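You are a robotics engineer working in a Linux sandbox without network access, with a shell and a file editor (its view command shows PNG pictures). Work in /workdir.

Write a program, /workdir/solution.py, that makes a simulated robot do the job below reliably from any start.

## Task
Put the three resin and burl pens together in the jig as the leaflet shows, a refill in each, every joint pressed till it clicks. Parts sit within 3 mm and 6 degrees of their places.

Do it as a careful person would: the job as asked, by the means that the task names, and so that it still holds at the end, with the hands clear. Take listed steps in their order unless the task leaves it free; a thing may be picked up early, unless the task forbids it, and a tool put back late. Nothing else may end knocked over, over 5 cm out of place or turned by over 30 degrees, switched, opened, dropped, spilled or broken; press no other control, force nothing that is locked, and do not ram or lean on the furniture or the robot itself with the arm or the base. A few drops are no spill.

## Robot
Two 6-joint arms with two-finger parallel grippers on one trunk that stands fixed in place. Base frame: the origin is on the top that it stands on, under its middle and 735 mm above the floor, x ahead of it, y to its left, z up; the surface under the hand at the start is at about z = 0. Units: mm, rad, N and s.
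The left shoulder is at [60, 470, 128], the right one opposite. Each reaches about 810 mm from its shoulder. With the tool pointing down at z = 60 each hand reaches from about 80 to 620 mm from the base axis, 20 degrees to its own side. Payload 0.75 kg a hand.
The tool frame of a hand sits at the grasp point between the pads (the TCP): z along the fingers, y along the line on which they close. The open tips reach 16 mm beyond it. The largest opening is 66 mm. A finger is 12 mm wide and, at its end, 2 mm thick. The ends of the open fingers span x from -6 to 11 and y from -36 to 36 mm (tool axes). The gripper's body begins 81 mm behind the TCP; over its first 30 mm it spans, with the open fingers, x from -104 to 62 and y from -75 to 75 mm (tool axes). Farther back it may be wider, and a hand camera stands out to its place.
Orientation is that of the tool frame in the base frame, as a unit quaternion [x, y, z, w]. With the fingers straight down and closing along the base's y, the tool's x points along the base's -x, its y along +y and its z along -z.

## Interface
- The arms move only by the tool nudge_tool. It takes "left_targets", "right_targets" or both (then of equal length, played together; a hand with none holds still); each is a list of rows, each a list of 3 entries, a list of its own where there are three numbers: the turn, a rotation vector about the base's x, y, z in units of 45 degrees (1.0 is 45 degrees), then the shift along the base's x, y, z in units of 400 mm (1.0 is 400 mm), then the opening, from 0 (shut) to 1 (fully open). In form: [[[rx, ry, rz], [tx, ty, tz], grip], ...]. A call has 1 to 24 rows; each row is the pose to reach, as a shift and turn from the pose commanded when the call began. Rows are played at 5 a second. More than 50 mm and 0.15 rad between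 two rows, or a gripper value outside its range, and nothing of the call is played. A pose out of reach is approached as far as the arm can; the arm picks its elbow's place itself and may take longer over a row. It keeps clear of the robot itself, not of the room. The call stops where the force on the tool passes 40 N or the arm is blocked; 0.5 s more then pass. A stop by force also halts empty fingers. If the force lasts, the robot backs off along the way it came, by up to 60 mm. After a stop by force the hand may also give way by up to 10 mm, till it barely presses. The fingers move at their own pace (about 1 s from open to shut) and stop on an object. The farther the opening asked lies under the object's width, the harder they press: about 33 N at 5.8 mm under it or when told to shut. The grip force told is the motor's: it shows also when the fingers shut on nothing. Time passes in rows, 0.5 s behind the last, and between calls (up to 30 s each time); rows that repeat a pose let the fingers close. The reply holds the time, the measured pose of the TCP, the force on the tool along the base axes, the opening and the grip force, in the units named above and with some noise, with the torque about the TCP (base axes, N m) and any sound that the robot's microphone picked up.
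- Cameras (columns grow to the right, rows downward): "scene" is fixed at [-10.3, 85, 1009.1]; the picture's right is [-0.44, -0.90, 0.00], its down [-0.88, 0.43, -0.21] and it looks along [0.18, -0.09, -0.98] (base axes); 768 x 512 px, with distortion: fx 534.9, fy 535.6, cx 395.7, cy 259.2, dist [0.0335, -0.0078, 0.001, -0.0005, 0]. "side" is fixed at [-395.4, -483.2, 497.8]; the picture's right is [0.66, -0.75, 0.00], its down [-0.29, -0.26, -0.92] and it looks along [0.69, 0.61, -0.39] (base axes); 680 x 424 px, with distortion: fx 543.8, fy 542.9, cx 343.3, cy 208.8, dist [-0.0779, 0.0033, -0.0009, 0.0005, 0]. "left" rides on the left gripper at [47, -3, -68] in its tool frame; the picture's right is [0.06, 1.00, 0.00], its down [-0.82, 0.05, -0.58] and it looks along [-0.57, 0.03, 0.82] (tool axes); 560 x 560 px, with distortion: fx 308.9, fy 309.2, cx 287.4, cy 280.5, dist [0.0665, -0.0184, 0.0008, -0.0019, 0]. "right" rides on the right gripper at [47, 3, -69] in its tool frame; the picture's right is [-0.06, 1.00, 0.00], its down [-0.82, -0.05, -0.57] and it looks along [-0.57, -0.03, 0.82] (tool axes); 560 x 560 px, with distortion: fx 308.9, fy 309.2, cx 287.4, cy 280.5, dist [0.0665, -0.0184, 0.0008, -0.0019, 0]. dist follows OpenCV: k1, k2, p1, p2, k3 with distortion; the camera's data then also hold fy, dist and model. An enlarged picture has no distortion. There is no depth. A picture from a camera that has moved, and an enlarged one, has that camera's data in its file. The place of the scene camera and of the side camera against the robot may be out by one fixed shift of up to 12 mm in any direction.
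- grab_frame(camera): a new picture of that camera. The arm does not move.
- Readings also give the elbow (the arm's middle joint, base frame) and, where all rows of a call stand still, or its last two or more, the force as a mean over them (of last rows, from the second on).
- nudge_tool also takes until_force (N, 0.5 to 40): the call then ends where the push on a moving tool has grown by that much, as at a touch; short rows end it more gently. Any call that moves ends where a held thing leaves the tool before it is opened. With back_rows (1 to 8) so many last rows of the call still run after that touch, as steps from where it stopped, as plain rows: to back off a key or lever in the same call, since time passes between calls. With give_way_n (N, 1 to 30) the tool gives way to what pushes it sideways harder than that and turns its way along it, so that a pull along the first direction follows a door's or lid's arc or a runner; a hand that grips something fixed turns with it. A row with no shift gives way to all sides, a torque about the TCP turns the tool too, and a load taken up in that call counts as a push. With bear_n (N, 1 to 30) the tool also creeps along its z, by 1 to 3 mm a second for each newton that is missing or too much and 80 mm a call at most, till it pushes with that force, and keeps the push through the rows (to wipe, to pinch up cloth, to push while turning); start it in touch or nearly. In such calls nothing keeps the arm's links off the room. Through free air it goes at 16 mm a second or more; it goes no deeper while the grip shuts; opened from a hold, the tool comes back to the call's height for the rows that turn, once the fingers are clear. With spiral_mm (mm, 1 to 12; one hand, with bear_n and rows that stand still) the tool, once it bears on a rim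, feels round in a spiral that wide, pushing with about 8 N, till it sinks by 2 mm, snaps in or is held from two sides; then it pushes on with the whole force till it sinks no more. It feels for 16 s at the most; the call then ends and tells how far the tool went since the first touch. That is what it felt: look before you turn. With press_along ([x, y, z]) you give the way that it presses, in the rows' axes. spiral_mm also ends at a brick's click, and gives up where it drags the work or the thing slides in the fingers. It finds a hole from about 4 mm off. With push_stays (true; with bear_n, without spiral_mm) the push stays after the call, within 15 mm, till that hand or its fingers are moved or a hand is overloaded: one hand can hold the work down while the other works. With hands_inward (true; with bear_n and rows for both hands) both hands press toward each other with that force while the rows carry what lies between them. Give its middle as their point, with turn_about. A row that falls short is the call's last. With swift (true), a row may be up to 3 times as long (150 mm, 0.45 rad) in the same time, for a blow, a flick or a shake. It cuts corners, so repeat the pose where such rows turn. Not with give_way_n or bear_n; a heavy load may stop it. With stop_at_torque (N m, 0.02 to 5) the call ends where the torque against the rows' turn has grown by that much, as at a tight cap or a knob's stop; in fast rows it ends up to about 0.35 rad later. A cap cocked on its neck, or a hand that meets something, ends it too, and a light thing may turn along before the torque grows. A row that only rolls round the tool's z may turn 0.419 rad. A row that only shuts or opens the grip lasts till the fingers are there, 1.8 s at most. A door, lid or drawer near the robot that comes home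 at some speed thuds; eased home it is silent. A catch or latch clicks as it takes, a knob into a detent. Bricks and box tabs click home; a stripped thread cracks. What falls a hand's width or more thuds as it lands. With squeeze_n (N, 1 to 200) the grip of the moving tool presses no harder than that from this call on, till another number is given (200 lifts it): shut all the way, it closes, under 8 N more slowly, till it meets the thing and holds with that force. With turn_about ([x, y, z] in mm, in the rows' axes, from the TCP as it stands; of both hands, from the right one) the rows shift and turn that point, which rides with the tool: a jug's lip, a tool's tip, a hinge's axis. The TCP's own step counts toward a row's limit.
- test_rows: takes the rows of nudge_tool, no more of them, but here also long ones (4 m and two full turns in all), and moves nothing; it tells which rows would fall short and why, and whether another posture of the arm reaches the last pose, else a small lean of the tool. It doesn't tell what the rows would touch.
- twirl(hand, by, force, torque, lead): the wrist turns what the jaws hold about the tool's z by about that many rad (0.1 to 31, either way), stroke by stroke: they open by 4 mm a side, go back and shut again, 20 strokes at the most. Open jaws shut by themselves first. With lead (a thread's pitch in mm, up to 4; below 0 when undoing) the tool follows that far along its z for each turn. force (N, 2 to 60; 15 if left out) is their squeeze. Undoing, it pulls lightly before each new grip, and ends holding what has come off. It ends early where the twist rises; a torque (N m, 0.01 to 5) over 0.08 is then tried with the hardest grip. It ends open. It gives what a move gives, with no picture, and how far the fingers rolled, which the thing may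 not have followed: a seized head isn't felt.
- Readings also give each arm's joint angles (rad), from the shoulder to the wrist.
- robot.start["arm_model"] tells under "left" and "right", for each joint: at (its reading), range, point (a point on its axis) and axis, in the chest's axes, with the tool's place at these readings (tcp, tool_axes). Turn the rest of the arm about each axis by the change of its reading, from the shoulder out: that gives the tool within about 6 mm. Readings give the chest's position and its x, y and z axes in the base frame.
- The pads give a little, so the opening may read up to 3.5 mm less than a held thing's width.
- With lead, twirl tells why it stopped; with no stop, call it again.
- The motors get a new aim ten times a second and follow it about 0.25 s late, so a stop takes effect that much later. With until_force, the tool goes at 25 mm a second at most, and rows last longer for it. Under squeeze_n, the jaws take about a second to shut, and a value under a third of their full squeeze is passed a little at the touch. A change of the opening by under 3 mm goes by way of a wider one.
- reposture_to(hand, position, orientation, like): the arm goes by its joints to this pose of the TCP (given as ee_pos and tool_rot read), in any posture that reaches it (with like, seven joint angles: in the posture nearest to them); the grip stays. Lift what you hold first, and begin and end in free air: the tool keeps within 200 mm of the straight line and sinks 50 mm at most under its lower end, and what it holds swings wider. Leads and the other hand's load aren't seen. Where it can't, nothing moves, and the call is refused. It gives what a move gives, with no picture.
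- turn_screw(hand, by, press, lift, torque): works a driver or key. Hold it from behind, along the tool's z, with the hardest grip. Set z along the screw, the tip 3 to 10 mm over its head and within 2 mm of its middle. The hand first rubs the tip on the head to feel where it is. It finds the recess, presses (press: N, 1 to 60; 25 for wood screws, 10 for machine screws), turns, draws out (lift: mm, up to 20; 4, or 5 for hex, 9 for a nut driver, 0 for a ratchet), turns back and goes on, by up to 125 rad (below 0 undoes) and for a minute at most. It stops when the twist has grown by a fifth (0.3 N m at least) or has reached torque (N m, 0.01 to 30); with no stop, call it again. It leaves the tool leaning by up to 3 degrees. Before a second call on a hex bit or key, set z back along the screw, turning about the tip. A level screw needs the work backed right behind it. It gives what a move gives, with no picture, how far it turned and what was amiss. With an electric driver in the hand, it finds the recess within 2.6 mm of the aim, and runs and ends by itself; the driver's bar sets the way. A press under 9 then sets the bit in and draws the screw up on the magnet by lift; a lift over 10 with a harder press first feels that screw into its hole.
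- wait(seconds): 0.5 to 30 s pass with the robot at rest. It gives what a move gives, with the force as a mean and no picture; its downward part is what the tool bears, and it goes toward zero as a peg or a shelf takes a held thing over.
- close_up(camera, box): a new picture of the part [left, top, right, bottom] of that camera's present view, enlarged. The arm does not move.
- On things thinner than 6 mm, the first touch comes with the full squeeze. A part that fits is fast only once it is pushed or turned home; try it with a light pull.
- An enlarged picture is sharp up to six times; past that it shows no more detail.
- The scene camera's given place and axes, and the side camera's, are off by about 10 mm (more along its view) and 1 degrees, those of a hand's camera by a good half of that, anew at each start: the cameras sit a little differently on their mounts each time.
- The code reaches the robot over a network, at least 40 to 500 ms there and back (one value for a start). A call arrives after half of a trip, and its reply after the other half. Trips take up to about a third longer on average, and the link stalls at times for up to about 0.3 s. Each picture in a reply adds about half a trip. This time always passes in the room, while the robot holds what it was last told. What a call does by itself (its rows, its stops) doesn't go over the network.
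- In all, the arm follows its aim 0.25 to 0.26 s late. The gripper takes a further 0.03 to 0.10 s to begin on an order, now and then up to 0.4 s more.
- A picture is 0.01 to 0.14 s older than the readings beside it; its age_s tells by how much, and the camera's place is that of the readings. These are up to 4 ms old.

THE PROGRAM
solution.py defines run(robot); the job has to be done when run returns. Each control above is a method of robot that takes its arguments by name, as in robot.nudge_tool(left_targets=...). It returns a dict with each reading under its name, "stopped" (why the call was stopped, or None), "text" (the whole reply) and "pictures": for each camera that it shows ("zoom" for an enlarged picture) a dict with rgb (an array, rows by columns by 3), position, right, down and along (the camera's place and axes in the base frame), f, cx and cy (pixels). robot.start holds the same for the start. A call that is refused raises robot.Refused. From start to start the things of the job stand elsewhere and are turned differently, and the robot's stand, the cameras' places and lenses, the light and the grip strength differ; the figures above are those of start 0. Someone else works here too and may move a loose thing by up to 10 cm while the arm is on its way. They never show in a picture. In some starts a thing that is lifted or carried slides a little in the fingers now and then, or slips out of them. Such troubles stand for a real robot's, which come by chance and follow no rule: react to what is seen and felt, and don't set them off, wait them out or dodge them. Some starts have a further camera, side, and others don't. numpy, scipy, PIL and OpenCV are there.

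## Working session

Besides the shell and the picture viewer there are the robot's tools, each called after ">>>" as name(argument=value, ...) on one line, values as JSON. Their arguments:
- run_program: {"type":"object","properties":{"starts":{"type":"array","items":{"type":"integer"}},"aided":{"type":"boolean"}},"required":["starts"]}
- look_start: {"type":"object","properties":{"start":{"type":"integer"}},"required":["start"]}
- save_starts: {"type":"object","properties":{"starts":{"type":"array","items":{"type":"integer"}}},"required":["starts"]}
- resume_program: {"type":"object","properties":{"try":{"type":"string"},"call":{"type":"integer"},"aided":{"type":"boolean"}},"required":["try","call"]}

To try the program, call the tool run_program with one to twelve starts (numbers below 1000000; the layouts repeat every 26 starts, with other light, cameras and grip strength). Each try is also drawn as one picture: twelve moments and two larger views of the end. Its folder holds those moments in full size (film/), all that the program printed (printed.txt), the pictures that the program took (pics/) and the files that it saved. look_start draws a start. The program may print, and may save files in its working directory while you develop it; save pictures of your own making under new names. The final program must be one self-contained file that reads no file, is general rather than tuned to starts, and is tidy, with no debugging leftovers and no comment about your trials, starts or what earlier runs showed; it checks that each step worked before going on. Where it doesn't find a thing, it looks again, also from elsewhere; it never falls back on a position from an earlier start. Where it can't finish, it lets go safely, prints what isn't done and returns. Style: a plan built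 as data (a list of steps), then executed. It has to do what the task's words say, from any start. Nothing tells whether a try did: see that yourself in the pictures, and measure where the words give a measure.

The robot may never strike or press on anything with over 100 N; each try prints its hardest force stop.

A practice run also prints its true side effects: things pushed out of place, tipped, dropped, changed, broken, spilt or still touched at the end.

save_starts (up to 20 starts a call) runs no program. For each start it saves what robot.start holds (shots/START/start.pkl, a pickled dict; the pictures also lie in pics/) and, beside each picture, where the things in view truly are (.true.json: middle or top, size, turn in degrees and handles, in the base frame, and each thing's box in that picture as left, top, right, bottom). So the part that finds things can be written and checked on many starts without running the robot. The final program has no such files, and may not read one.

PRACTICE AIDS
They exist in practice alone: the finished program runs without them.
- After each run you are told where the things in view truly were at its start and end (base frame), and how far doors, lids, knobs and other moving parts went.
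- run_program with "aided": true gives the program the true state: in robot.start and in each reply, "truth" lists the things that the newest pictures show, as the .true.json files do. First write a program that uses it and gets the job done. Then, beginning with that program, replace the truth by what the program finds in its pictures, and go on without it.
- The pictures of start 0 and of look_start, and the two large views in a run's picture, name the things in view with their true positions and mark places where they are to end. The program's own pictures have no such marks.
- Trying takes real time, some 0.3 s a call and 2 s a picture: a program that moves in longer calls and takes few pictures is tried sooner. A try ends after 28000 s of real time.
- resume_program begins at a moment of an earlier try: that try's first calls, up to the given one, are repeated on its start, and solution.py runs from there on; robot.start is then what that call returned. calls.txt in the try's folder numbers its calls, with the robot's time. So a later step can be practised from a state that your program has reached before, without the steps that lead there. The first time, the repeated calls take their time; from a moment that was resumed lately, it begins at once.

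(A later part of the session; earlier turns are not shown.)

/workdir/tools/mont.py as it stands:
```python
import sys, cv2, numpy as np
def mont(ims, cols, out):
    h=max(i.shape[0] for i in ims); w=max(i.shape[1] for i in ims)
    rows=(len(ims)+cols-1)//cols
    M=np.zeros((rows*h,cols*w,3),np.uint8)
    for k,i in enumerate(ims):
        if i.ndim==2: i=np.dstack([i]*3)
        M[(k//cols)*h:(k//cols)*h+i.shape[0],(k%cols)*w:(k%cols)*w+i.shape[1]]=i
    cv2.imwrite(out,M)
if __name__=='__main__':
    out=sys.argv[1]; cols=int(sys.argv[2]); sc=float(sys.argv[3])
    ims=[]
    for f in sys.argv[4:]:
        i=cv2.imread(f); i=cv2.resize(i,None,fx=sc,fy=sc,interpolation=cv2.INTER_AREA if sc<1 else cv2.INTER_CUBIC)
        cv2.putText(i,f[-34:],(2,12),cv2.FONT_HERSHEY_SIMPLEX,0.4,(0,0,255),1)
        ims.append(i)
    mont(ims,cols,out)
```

View /workdir/view/a.png

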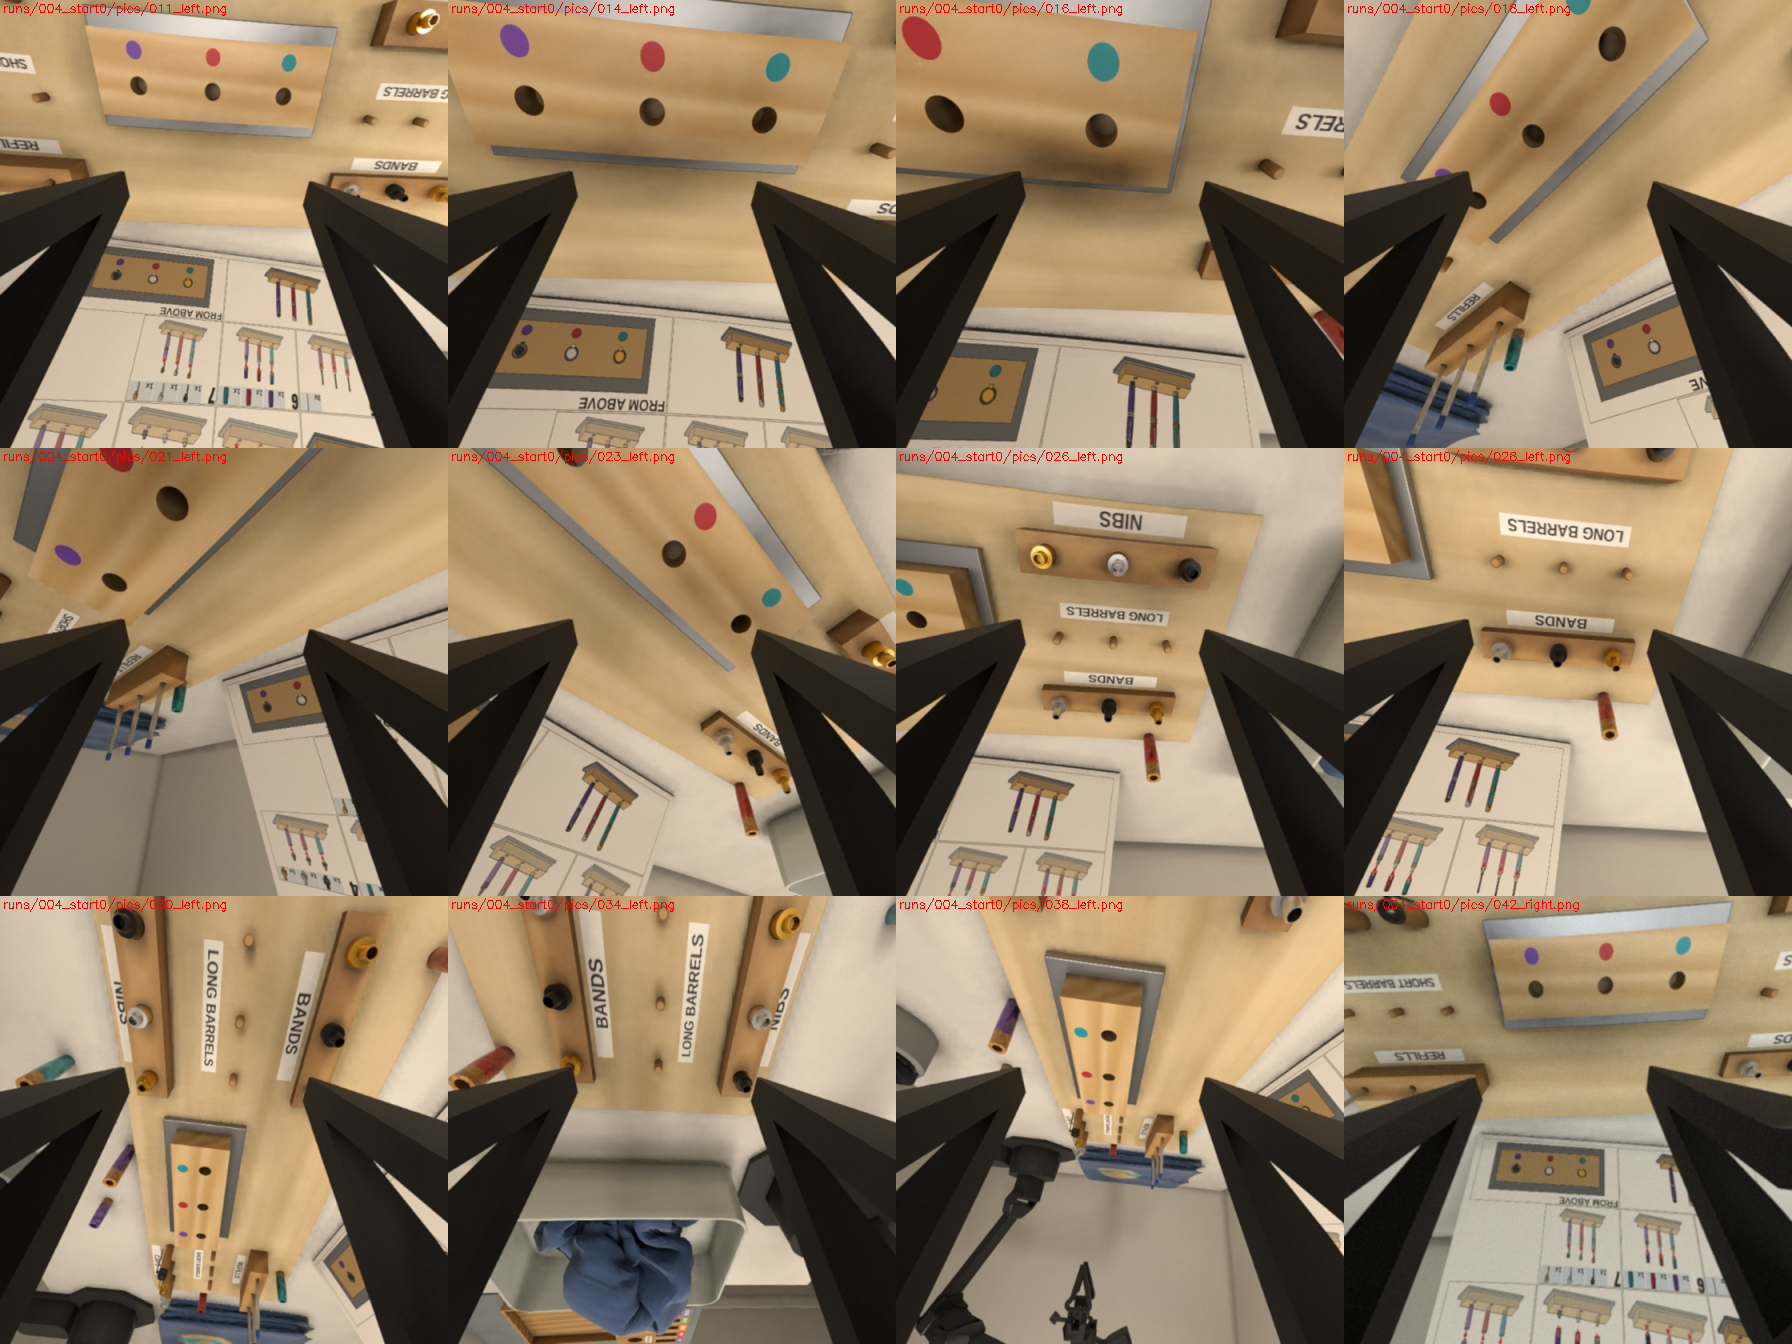

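```bash
cd /workdir; cat > tools/t1.py <<'E'
import json,numpy as np
from scipy.optimize import least_squares
from scipy.spatial.transform import Rotation as Rot
C={k:json.load(open(f'runs/003_start4/pics/00{k}_zoom.json')) for k in (6,7,8)}
def ray(k,uv,w=np.zeros(3)):
    c=C[k]; d=np.array(c['right'])*(uv[0]-c['cx'])/c['f']+np.array(c['down'])*(uv[1]-c['cy'])/c['f']+np.array(c['along']); return Rot.from_rotvec(w).apply(d)
def hit(k,uv,z,x):
    o=np.array(C[k]['position'])+x[3:]; d=ray(k,uv,x[:3]); return o+d*(z-o[2])/d[2]-[290,-175,0]
A=[(6,(991-768,373),62,(-73,264)),(6,(1106-768,363),62,(-73,212)),(6,(1221-768,350),62,(-73,160)),(6,(960-768,88),54,(73,264)),(6,(1070-768,76),54,(73,212)),(6,(1180-768,64),54,(73,160)),(8,(1186-768,872-512),66,(-73,-212)),(8,(1305-768,858-512),66,(-73,-264)),(8,(1072-768,886-512),66,(-73,-160))]
r=least_squares(lambda x:np.concatenate([hit(k,uv,z,x)[:2]-p for k,uv,z,p in A]+[x[:3]*30,x[3:]/30]),np.zeros(6)); x=r.x; print(x,np.round(r.fun,1))
def S(n,k,pts,z,off=(0,0)): print(n,[np.round(hit(k,(u-off[0],v-off[1]),z,x)[:2],1).tolist() for u,v in pts])
for z in(46,50,54): S(f'block{z}',7,[(72,682),(612,623),(651,780),(98,843),(178,734),(357,714),(535,694),(189,799),(370,778),(549,758)],z,(0,512))
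S('blockfoot',7,[(93,868),(635,806)],24,(0,512))
S('plate',7,[(33,676),(616,611),(669,845),(70,913)],24,(0,512))
S('board',6,[(883,497)],18,(768,0)); S('board',8,[(1403,960)],18,(768,512))
S('bands lab',6,[(973,153),(1180,131),(1183,157),(975,179)],18,(768,0))
S('long lab',6,[(988,294),(1199,271),(1203,298),(990,322)],18,(768,0))
S('nib lab',6,[(1004,443),(1220,418),(1224,446),(1007,471)],18,(768,0))
S('ref lab',8,[(980,669),(1188,647),(1195,674),(987,696)],18,(768,512))
S('short lab',8,[(1016,812),(1229,789),(1237,816),(1023,840)],18,(768,512))
S('caps lab',8,[(1053,961),(1270,936),(1278,964),(1060,990)],18,(768,512))
for z in (30,34):S('bandrack',6,[(920,88),(1217,57),(1223,109),(925,141)],z,(768,0))
S('bandrack foot',6,[(927,150),(1223,118)],18,(768,0))
for z in (44,48):S('nibrack',6,[(947,366),(1261,331),(1269,387),(952,423)],z,(768,0))
S('nibrack foot',6,[(955,439),(1267,403)],18,(768,0))
for z in (56,60):S('refrack',8,[(936,582),(1241,548),(1256,599),(949,635)],z,(768,512))
S('refrack foot',8,[(934,666),(1233,633)],18,(768,512))
E
python3 tools/t1.py; d=runs/004_start0;  python3 tools/mont.py view/a.png 2 1 $d/pics/00[4-9]_zoom.png
```

```text
[ 2.38160500e-03 -9.46429343e-03  5.25766683e-03 -1.09845234e+01
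  9.10915693e+00  3.10833728e+00] [ 1.2 -0.5 -0.4  0.  -0.5  0.2 -0.   0.2 -0.1  0.2 -0.2  0.   0.1  0.7
  0.2 -0.3 -0.3 -0.6  0.1 -0.3  0.2 -0.4  0.3  0.1]
block46 [[6.9, 93.9], [6.2, -95.7], [-52.9, -96.8], [-52.7, 94.0], [-16.7, 60.7], [-16.8, -1.6], [-16.9, -63.8], [-40.7, 60.8], [-40.6, -1.8], [-40.8, -63.8]]
block50 [[5.3, 94.5], [4.5, -94.4], [-54.3, -95.5], [-54.1, 94.5], [-18.2, 61.4], [-18.3, -0.7], [-18.4, -62.7], [-42.1, 61.5], [-42.0, -0.9], [-42.2, -62.7]]
block54 [[3.6, 95.0], [2.9, -93.2], [-55.7, -94.3], [-55.5, 95.1], [-19.7, 62.0], [-19.9, 0.2], [-19.9, -61.6], [-43.6, 62.1], [-43.5, 0.0], [-43.7, -61.6]]
blockfoot [[-53.8, 94.1], [-54.0, -96.1]]
plate [[19.8, 104.3], [19.5, -104.9], [-69.6, -104.7], [-69.1, 104.5]]
board [[-110.2, 319.3]]
board [[-109.8, -317.7]]
bands lab [[55.0, 262.2], [54.4, 161.9], [40.7, 162.2], [41.3, 262.5]]
long lab [[-17.8, 262.1], [-18.4, 162.1], [-32.1, 162.0], [-31.9, 262.5]]
nib lab [[-91.4, 262.0], [-91.5, 161.8], [-105.0, 161.8], [-104.8, 261.9]]
ref lab [[54.8, -161.6], [54.2, -261.2], [40.1, -261.0], [40.8, -161.8]]
short lab [[-18.4, -161.9], [-19.0, -261.7], [-32.6, -261.9], [-32.3, -161.9]]
caps lab [[-91.3, -161.9], [-91.4, -261.6], [-104.8, -261.6], [-105.1, -161.8]]
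bandrack [[86.7, 283.9], [85.7, 140.0], [58.0, 140.8], [58.7, 284.0]]
bandrack [[84.8, 283.8], [83.8, 140.4], [56.2, 141.2], [56.9, 283.8]]
bandrack foot [[59.2, 284.0], [58.7, 140.4]]
nibrack [[-60.0, 283.4], [-60.6, 139.6], [-87.6, 139.7], [-87.2, 283.7]]
nibrack [[-61.4, 283.2], [-61.9, 139.9], [-88.9, 140.0], [-88.5, 283.5]]
nibrack foot [[-86.7, 284.1], [-86.9, 139.3]]
refrack [[83.9, -137.6], [84.1, -280.9], [57.6, -280.9], [56.6, -137.6]]
refrack [[82.0, -136.1], [82.2, -279.0], [55.7, -279.0], [54.8, -136.2]]
refrack foot [[59.0, -140.6], [58.8, -284.1]]
```

View /workdir/view/a.png

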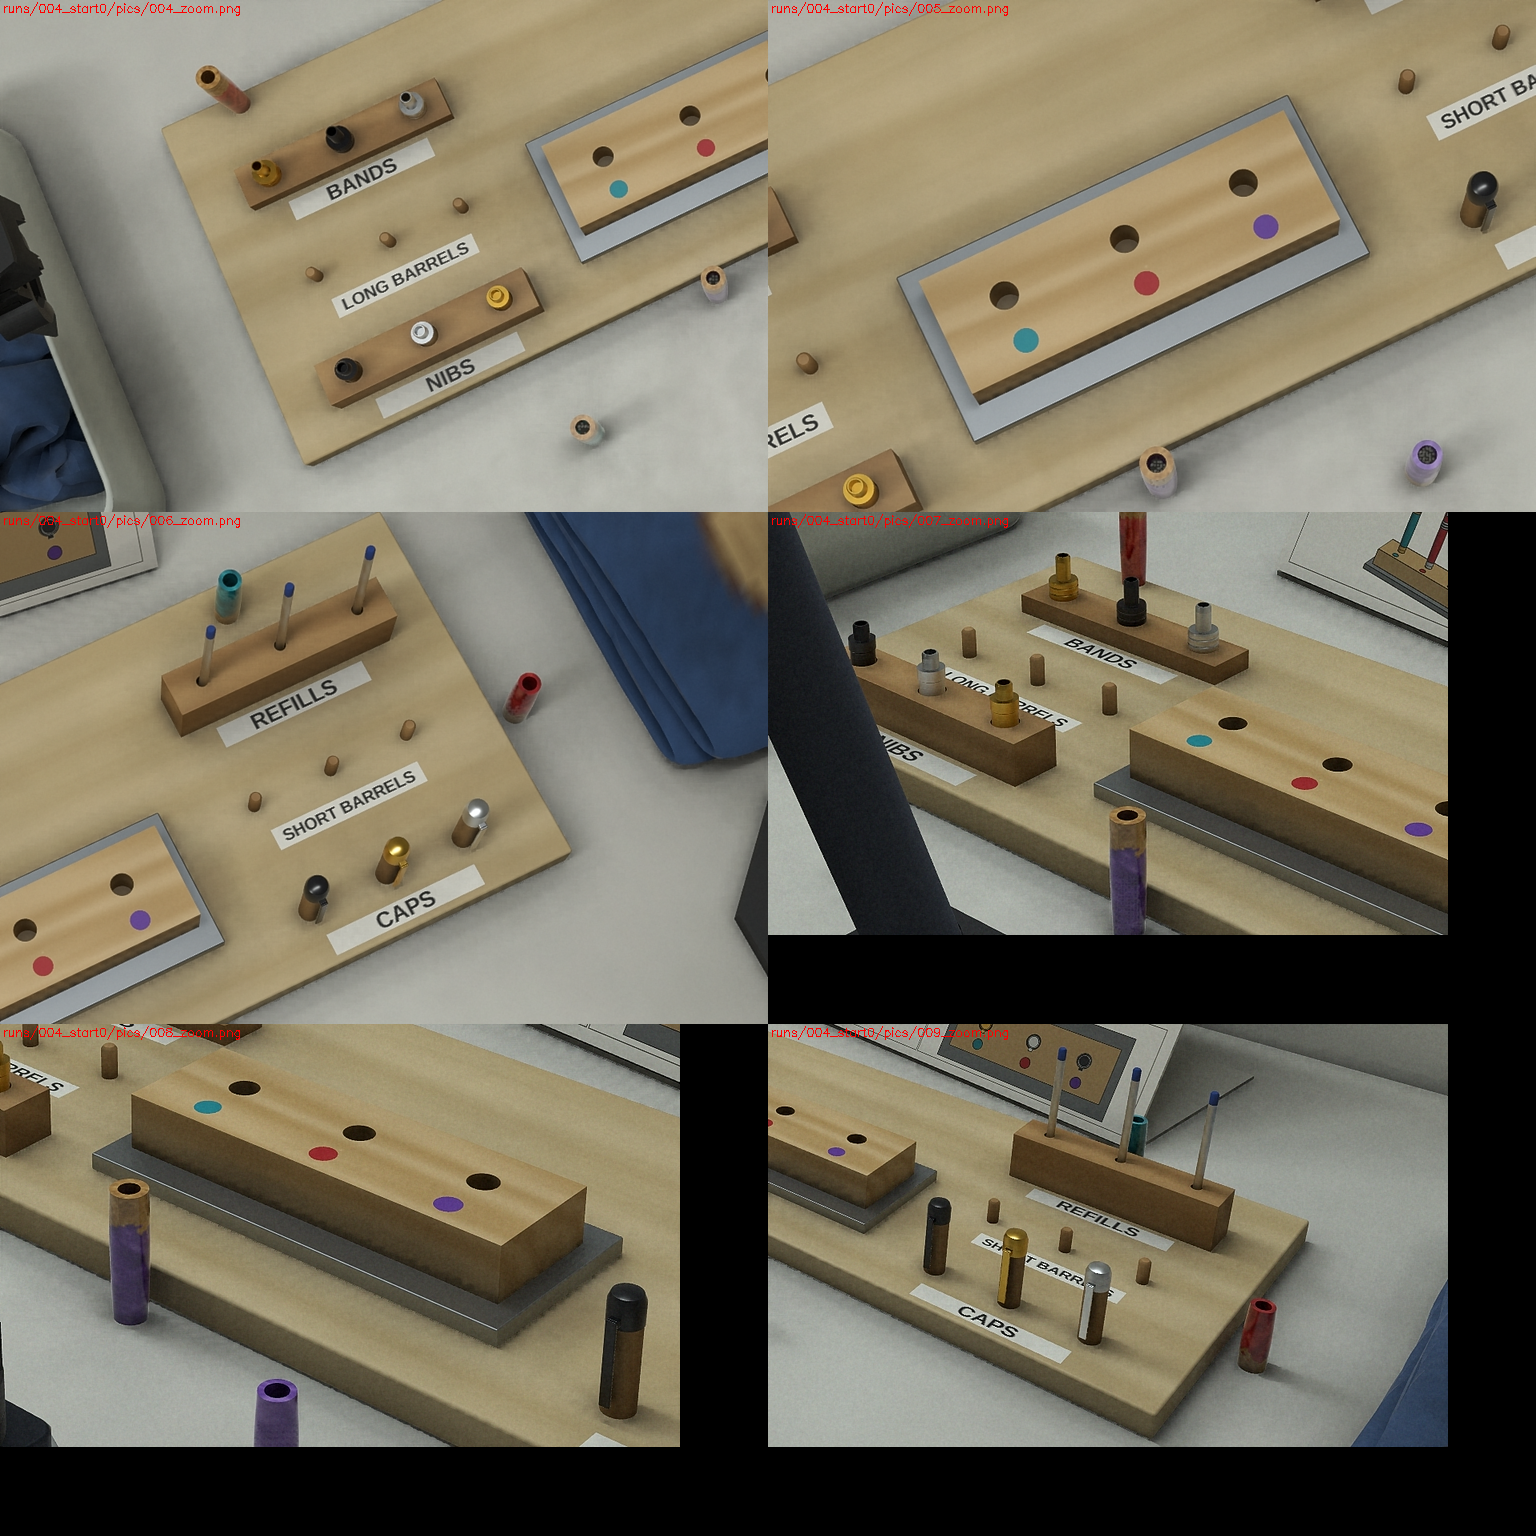

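```bash
cd /workdir; cat > tools/ba.py <<'E'
import json,sys,glob,pickle,numpy as np,cv2
from scipy.spatial.transform import Rotation as Rot
from scipy.optimize import least_squares
from scipy.sparse import lil_matrix
sys.path.insert(0,'tools'); from mont import mont
rv=lambda v:Rot.from_rotvec(v).as_matrix()
P0=dict(bx0=-110,bx1=140,by=320,px0=-70,px1=20,py=105,pz=24,jx0=-55,jx1=5,jy=95,jz=50,hx=-19,hp=62,hr=7,dx=-43,dr=6,rw=14,ry=72,nz=44,bz=30,fz=56,lw=7,ly=50,l1=48,l2=-25,l3=-98,lz=18.2,jyc=0,dz=0.2,nr=7.5)
def model(q):
    S=[]
    def seg(a,b,n1,n2,kind,n):
        a,b=np.array(a,float),np.array(b,float); t=(b-a)/np.linalg.norm(b-a)
        for s in (np.arange(n)+.5)/n: S.append((a+(b-a)*s,t,n1,n2,kind))
    def box(x0,x1,y0,y1,z0,z1,kind,nx,ny):
        c=[(x0,y0),(x1,y0),(x1,y1),(x0,y1)]; N=[(0,-1,0),(1,0,0),(0,1,0),(-1,0,0)]
        for i in range(4):
            a,b=c[i],c[(i+1)%4]; n=nx if i%2==0 else ny
            seg((*a,z1),(*b,z1),(0,0,1),N[i],kind,n); seg((*b,z0),(*a,z0),(0,0,-1),N[i],kind,n)
            if z1-z0>10: seg((*a,z1),(*a,z0),N[i],N[i-1],kind,3)
    def rect(x0,x1,y0,y1,z,kind,nx,ny):
        c=[(x0,y0),(x1,y0),(x1,y1),(x0,y1)]
        for i in range(4): seg((*c[i],z),(*c[(i+1)%4],z),(0,0,1),(0,0,-1),kind,nx if i%2==0 else ny)
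    def circ(x,y,z,r,kind):
        for a in np.arange(16)*np.pi/8: S.append((np.array([x+r*np.cos(a),y+r*np.sin(a),z]),np.array([-np.sin(a),np.cos(a),0]),(0,0,1),(0,0,-1),kind))
    B=[(q['bx0'],q['bx1'],-q['by'],q['by'],0,18),(q['px0'],q['px1'],q['jyc']-q['py'],q['jyc']+q['py'],18,q['pz']),(q['jx0'],q['jx1'],q['jyc']-q['jy'],q['jyc']+q['jy'],q['pz'],q['jz'])]
    for x,y,z in((-73,212,q['nz']),(73,212,q['bz']),(73,-212,q['fz'])): B.append((x-q['rw'],x+q['rw'],y-q['ry'],y+q['ry'],18,z))
    for b,k,nx,ny in zip(B,[0,1,0,2,2,2],[25,14,10,4,4,4],[60,30,30,20,20,20]): box(*b,k,nx,ny)
    for x in('l1','l2','l3'):
        for y in(212,-212): rect(q[x]-q['lw'],q[x]+q['lw'],y-q['ly'],y+q['ly'],q['lz'],3,3,16)
    for i,k in zip((1,0,-1),(4,5,5)):
        circ(q['hx'],q['jyc']+i*q['hp'],q['jz'],q['hr'],2); circ(q['dx'],q['jyc']+i*q['hp'],q['jz']+q['dz'],q['dr'],k)
    return [np.array([s[i] for s in S]) for i in range(5)],np.array(B)
CH=np.array([[1,0,-1],[-1,0,1],[-.33,-.34,-.33],[0,0,1],[-1,0,0],[0,-1,0],[.33,.34,.33]])
class Cam:
    def __init__(s,f,org):
        c=json.load(open(f.replace('.png','.json'))); s.f=f; s.bgr=cv2.imread(f)
        R=np.array([c['right'],c['down'],c['along']]).T; u,_,v=np.linalg.svd(R); s.R0=u@v; s.p0=np.array(c['position'])-org; s.R,s.p=s.R0.copy(),s.p0.copy()
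        s.K=(c['f'],c.get('fy',c['f']),c['cx'],c['cy']); s.d=c.get('dist',[0]*5)
        rgb=s.bgr[...,::-1].astype(np.float32); s.im=cv2.GaussianBlur(rgb,(0,0),.7); s.dark=cv2.dilate(cv2.morphologyEx((rgb.max(2)<60).astype(np.uint8),cv2.MORPH_OPEN,np.ones((9,9))),np.ones((9,9))) if 'zoom' not in f else np.zeros(rgb.shape[:2],np.uint8)
        if 'zoom' not in f: s.dark[:200]=0
    def proj(s,P,R=None,p=None):
        X=(P-(s.p if p is None else p))@(s.R if R is None else R); z=np.maximum(X[:,2],1); x,y=X[:,0]/z,X[:,1]/z; r=np.minimum(x*x+y*y,2.2); k1,k2,p1,p2,k3=s.d; g=1+k1*r+k2*r*r
        return np.c_[s.K[0]*(x*g+2*p1*x*y+p2*(r+2*x*x))+s.K[2],s.K[1]*(y*g+p1*(r+2*y*y)+2*p2*x*y)+s.K[3]]
def visible(c,M,B):
    P,T,N1,N2,K=M; V=c.p-P; D=np.linalg.norm(V,axis=1)[:,None]; V=V/D; a=(N1*V).sum(1); b=(N2*V).sum(1)
    sil=(a>0)!=(b>0); cre=(a>.15)&(b>.15)&(N1[:,2]>.5)
    ok=(sil&(np.maximum(a,b)>.15))|cre
    for bx in B:
        t0=(bx[0::2]+.3-P)/V; t1=(bx[1::2]-.3-P)/V; lo=np.minimum(t0,t1).max(1); hi=np.maximum(t0,t1).min(1); ok&=~((lo<hi)&(hi>1))
    uv=c.proj(P); h,w=c.im.shape[:2]; ok&=(uv[:,0]>3)&(uv[:,0]<w-4)&(uv[:,1]>3)&(uv[:,1]<h-4)&((P-c.p)@c.R[:,2]>20)
    i=np.nonzero(ok)[0]; i=i[c.dark[uv[i,1].astype(int),uv[i,0].astype(int)]==0]
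    t=c.proj(P[i]+T[i]*.1)-uv[i]; t/=np.linalg.norm(t,axis=1)[:,None]; n=np.c_[t[:,1],-t[:,0]]*np.where(a[i]>0,1,-1)[:,None]
    return i,uv[i],t,n,np.where(cre[i],6,K[i])
def search(c,uv,t,n,k,rng):
    s=np.arange(-rng-1,rng+1.01,.5); pr=0
    for o in(-1,0,1):
        q=(uv[:,None]+t[:,None]*o+n[:,None]*s[None,:,None]).astype(np.float32); pr=pr+cv2.remap(c.im,q[...,0],q[...,1],cv2.INTER_LINEAR,borderMode=cv2.BORDER_REPLICATE)/3
    m=pr.mean(1,keepdims=True)+5; v=((pr/m)*CH[k][:,None]).sum(2); g=(v[:,2:]-v[:,:-2]); s=s[1:-1]
    j=(g*np.exp(-.5*(s/rng)**2))[:,1:-1].argmax(1)+1; r=np.arange(len(j)); a,b,d=g[r,j-1],g[r,j],g[r,j+1]
    return s[j]+.25*(a-d)/np.minimum(a-2*b+d,-1e-6),(b>.03)&(b>=a)&(b>=d)
def track(c,M,B,rngs):
    for rng in rngs:
        i,uv,t,n,k=visible(c,M,B); o,ok=search(c,uv,t,n,k,rng); c.nv=len(i); i,q,n=i[ok],(uv+n*o[:,None])[ok],n[ok]
        r=least_squares(lambda x:np.r_[((c.proj(M[0][i],rv(x[:3])@c.R,c.p+x[3:])-q)*n).sum(1),x[:3]*5,x[3:]/30],np.zeros(6),loss='cauchy',f_scale=max(.4,rng/8),x_scale=[.01]*3+[1]*3)
        c.R=rv(r.x[:3])@c.R; c.p=c.p+r.x[3:]; c.obs=(i,q,n); c.res=r.fun[:-6]
    return (abs(c.res)<.7).sum()/c.nv
def draw(c,M,B):
    im=c.bgr.copy(); i,uv,t,n,k=visible(c,M,B)
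    for u in uv: cv2.circle(im,tuple(np.round(u).astype(int)),1,(0,0,255),-1)
    for u,r in zip(c.obs[1],c.res):
        if abs(r)<.7: cv2.circle(im,tuple(np.round(u).astype(int)),1,(0,255,0),-1)
    return im
def acquire(c,M,B):
    best=None
    z='zoom' in c.f
    for a in ((-.06,-.03,0,.03,.06) if not z else (-.01,0,.01)):
        for b in ((-.06,-.03,0,.03,.06) if not z else (-.01,0,.01)):
            c.R=c.R0@rv([a,b,0]); c.p=c.p0.copy()
            try: s=track(c,M,B,(24,12,6,3) if z else (10,6,3))
            except Exception as e: continue
            if best is None or s>best[0]: best=(s,c.R,c.p)
    _,c.R,c.p=best; return track(c,M,B,(4,3,2))
if __name__=='__main__':
    fs=sorted(f for f in glob.glob('runs/004_start0/pics/*.png') if '000_' not in f and 'scene' not in f)
    cams=[Cam(f,np.array([290,25,0])) for f in fs]; q=dict(P0); M,B=model(q)
    for c in cams: c.s=acquire(c,M,B); print(c.f[-14:],round(c.s,2),c.nv,np.round(np.degrees(Rot.from_matrix(c.R@c.R0.T).as_rotvec()),2),np.round(c.p-c.p0,1))
    cams=[c for c in cams if c.s>.3]; keys=[k for k in q if k not in('nr',)]
    for it in range(4):
        M,B=model(q); J=np.stack([(model({**q,k:q[k]+.01})[0][0]-M[0])/.01 for k in keys],-1); nk=len(keys)
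        for c in cams: c.s=track(c,M,B,(4,2.5) if it<2 else (2,))
        def fun(x):
            P=M[0]+J@x[:nk]; return np.concatenate([((c.proj(P[c.obs[0]],rv(x[nk+6*j:nk+6*j+3]/300)@c.R,c.p+x[nk+6*j+3:nk+6*j+6])-c.obs[1])*c.obs[2]).sum(1) for j,c in enumerate(cams)]+[x[:nk]*.05])
        r=least_squares(fun,np.zeros(nk+6*len(cams)),loss='cauchy',f_scale=.5,max_nfev=12); x=r.x
        for k,d in zip(keys,x): q[k]+=d
        for j,c in enumerate(cams): c.R=rv(x[nk+6*j:nk+6*j+3]/300)@c.R; c.p=c.p+x[nk+6*j+3:nk+6*j+6]
        print({k:round(float(v),2) for k,v in q.items()},np.median(abs(r.fun)))
    M,B=model(q)
    for c in cams: c.s=track(c,M,B,(2,)); print(c.f[-14:],round(c.s,2),c.nv,np.round(np.degrees(Rot.from_matrix(c.R@c.R0.T).as_rotvec()),2),np.round(c.p-c.p0,1),np.round(np.median(abs(c.res)),2))
    mont([draw(c,M,B) for c in cams if 'left' in c.f][:9],3,'view/a.png')
    pickle.dump({c.f:(c.R,c.p,c.R0,c.p0) for c in cams},open('view/ba.pkl','wb'))
E
time python3 tools/ba.py | tail -34
```

```text
/065_right.png 0.6 161 [-1.38  0.54  0.06] [ 4.9 -3.   2.9]
/068_right.png 0.56 167 [-1.42  0.51  0.05] [ 4.7 -3.1  2.4]
{'bx0': -109.7, 'bx1': 138.93, 'by': 319.47, 'px0': -69.45, 'px1': 19.4, 'py': 104.62, 'pz': 25.47, 'jx0': -54.96, 'jx1': 5.07, 'jy': 94.93, 'jz': 51.55, 'hx': -18.96, 'hp': 62.03, 'hr': 6.75, 'dx': -42.99, 'dr': 5.84, 'rw': 14.01, 'ry': 71.93, 'nz': 41.21, 'bz': 28.86, 'fz': 53.9, 'lw': 7.08, 'ly': 50.06, 'l1': 47.92, 'l2': -25.04, 'l3': -98.01, 'lz': 18.24, 'jyc': -0.0, 'dz': 0.28, 'nr': 7.5} 0.1430150692496004
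{'bx0': -109.74, 'bx1': 138.79, 'by': 319.43, 'px0': -69.44, 'px1': 19.33, 'py': 104.58, 'pz': 25.84, 'jx0': -54.95, 'jx1': 5.08, 'jy': 95.02, 'jz': 52.0, 'hx': -18.95, 'hp': 62.04, 'hr': 6.74, 'dx': -42.97, 'dr': 5.83, 'rw': 13.99, 'ry': 71.89, 'nz': 41.13, 'bz': 28.88, 'fz': 51.72, 'lw': 7.08, 'ly': 50.04, 'l1': 47.88, 'l2': -25.05, 'l3': -98.03, 'lz': 18.38, 'jyc': 0.03, 'dz': 0.29, 'nr': 7.5} 0.12160392703137905
{'bx0': -109.76, 'bx1': 138.81, 'by': 319.42, 'px0': -69.43, 'px1': 19.3, 'py': 104.57, 'pz': 25.98, 'jx0': -54.95, 'jx1': 5.08, 'jy': 95.02, 'jz': 52.1, 'hx': -18.95, 'hp': 62.03, 'hr': 6.74, 'dx': -42.97, 'dr': 5.83, 'rw': 13.99, 'ry': 71.9, 'nz': 41.21, 'bz': 28.91, 'fz': 51.71, 'lw': 7.08, 'ly': 50.04, 'l1': 47.87, 'l2': -25.07, 'l3': -98.04, 'lz': 18.44, 'jyc': 0.02, 'dz': 0.3, 'nr': 7.5} 0.1063478420953104
{'bx0': -109.76, 'bx1': 138.81, 'by': 319.45, 'px0': -69.46, 'px1': 19.33, 'py': 104.57, 'pz': 25.82, 'jx0': -54.95, 'jx1': 5.06, 'jy': 95.0, 'jz': 52.14, 'hx': -18.96, 'hp': 62.02, 'hr': 6.74, 'dx': -42.98, 'dr': 5.83, 'rw': 13.99, 'ry': 71.9, 'nz': 41.24, 'bz': 28.92, 'fz': 51.72, 'lw': 7.08, 'ly': 50.05, 'l1': 47.86, 'l2': -25.07, 'l3': -98.04, 'lz': 18.46, 'jyc': 0.04, 'dz': 0.3, 'nr': 7.5} 0.10726880561372132
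s/004_zoom.png 0.87 578 [-0.    0.87 -0.01] [ 3.9  6.5 -2.6] 0.08
s/005_zoom.png 0.84 445 [0.03 0.91 0.02] [ 4.7  5.9 -2.6] 0.11
s/006_zoom.png 0.85 479 [0.06 0.86 0.02] [ 3.9  5.4 -3.1] 0.09
s/007_zoom.png 0.67 589 [-0.42  0.16 -0.62] [-1.5  9.7  1.1] 0.11
s/008_zoom.png 0.64 426 [-0.44  0.16 -0.67] [-2.2 10.1  1.6] 0.09
s/009_zoom.png 0.71 494 [-0.41  0.14 -0.69] [-1.7 10.5  0.3] 0.11
s/011_left.png 0.77 462 [1.16 2.93 0.22] [ 7.5  8.8 -0.9] 0.07
s/014_left.png 0.84 242 [1.16 2.85 1.08] [ 6.9  9.1 -0.9] 0.07
s/016_left.png 0.88 183 [1.02 2.76 1.62] [ 6.2  8.9 -0.6] 0.1
s/018_left.png 0.8 343 [1.14 2.46 1.02] [ 8.9  6.8 -1.2] 0.09
s/021_left.png 0.71 278 [1.28 2.35 2.03] [ 9.   8.2 -2.7] 0.1
s/023_left.png 0.88 306 [0.87 3.11 1.09] [ 4.5  9.4 -1.7] 0.09
s/026_left.png 0.79 339 [0.72 2.86 1.42] [ 4.3  7.3 -0.3] 0.12
s/028_left.png 0.78 246 [0.16 2.99 1.38] [4.8 7.2 0.2] 0.09
s/030_left.png 0.67 776 [-0.02  2.26  1.34] [ 6.   2.4 -2.2] 0.16
s/034_left.png 0.82 255 [-0.42  3.17  1.43] [ 0.2  5.3 -2.1] 0.09
s/038_left.png 0.63 541 [-0.49  2.4   1.33] [ 6.6  1.7 -0.4] 0.21
/042_right.png 0.74 468 [-0.66  1.4   0.36] [ 4.1 -0.6  3.7] 0.12
/044_right.png 0.8 258 [-0.62  1.44  0.08] [4.6 0.3 4.1] 0.08
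/046_right.png 0.75 189 [-0.56  1.44 -0.08] [4.1 0.5 4.6] 0.11
/049_right.png 0.8 343 [-1.08  1.71  0.16] [ 1.7 -0.7  5.2] 0.13
/051_right.png 0.74 251 [-1.23  1.26 -0.07] [ 0.6 -2.4  2.4] 0.15
/054_right.png 0.8 332 [-0.51  1.05  0.11] [ 6.8 -0.8  3.6] 0.09
/056_right.png 0.72 298 [-0.41  1.49  0.03] [3.3 0.7 4.5] 0.11
/058_right.png 0.73 222 [-0.17  1.68  0.03] [3.  1.  4.9] 0.08
/061_right.png 0.66 735 [-1.1   1.89  0.08] [-0.2 -2.2  4.8] 0.16
/065_right.png 0.8 161 [-0.81  0.75  0.  ] [ 5.7 -5.3  2.7] 0.07
/068_right.png 0.81 165 [-0.84  0.75 -0.01] [ 5.6 -5.5  2.4] 0.09/workdir/tools/ba.py:48: RuntimeWarning: divide by zero encountered in divide
  t0=(bx[0::2]+.3-P)/V; t1=(bx[1::2]-.3-P)/V; lo=np.minimum(t0,t1).max(1); hi=np.maximum(t0,t1).min(1); ok&=~((lo<hi)&(hi>1))

real	0m42.292s
user	0m50.002s
sys	0m0.516s
```

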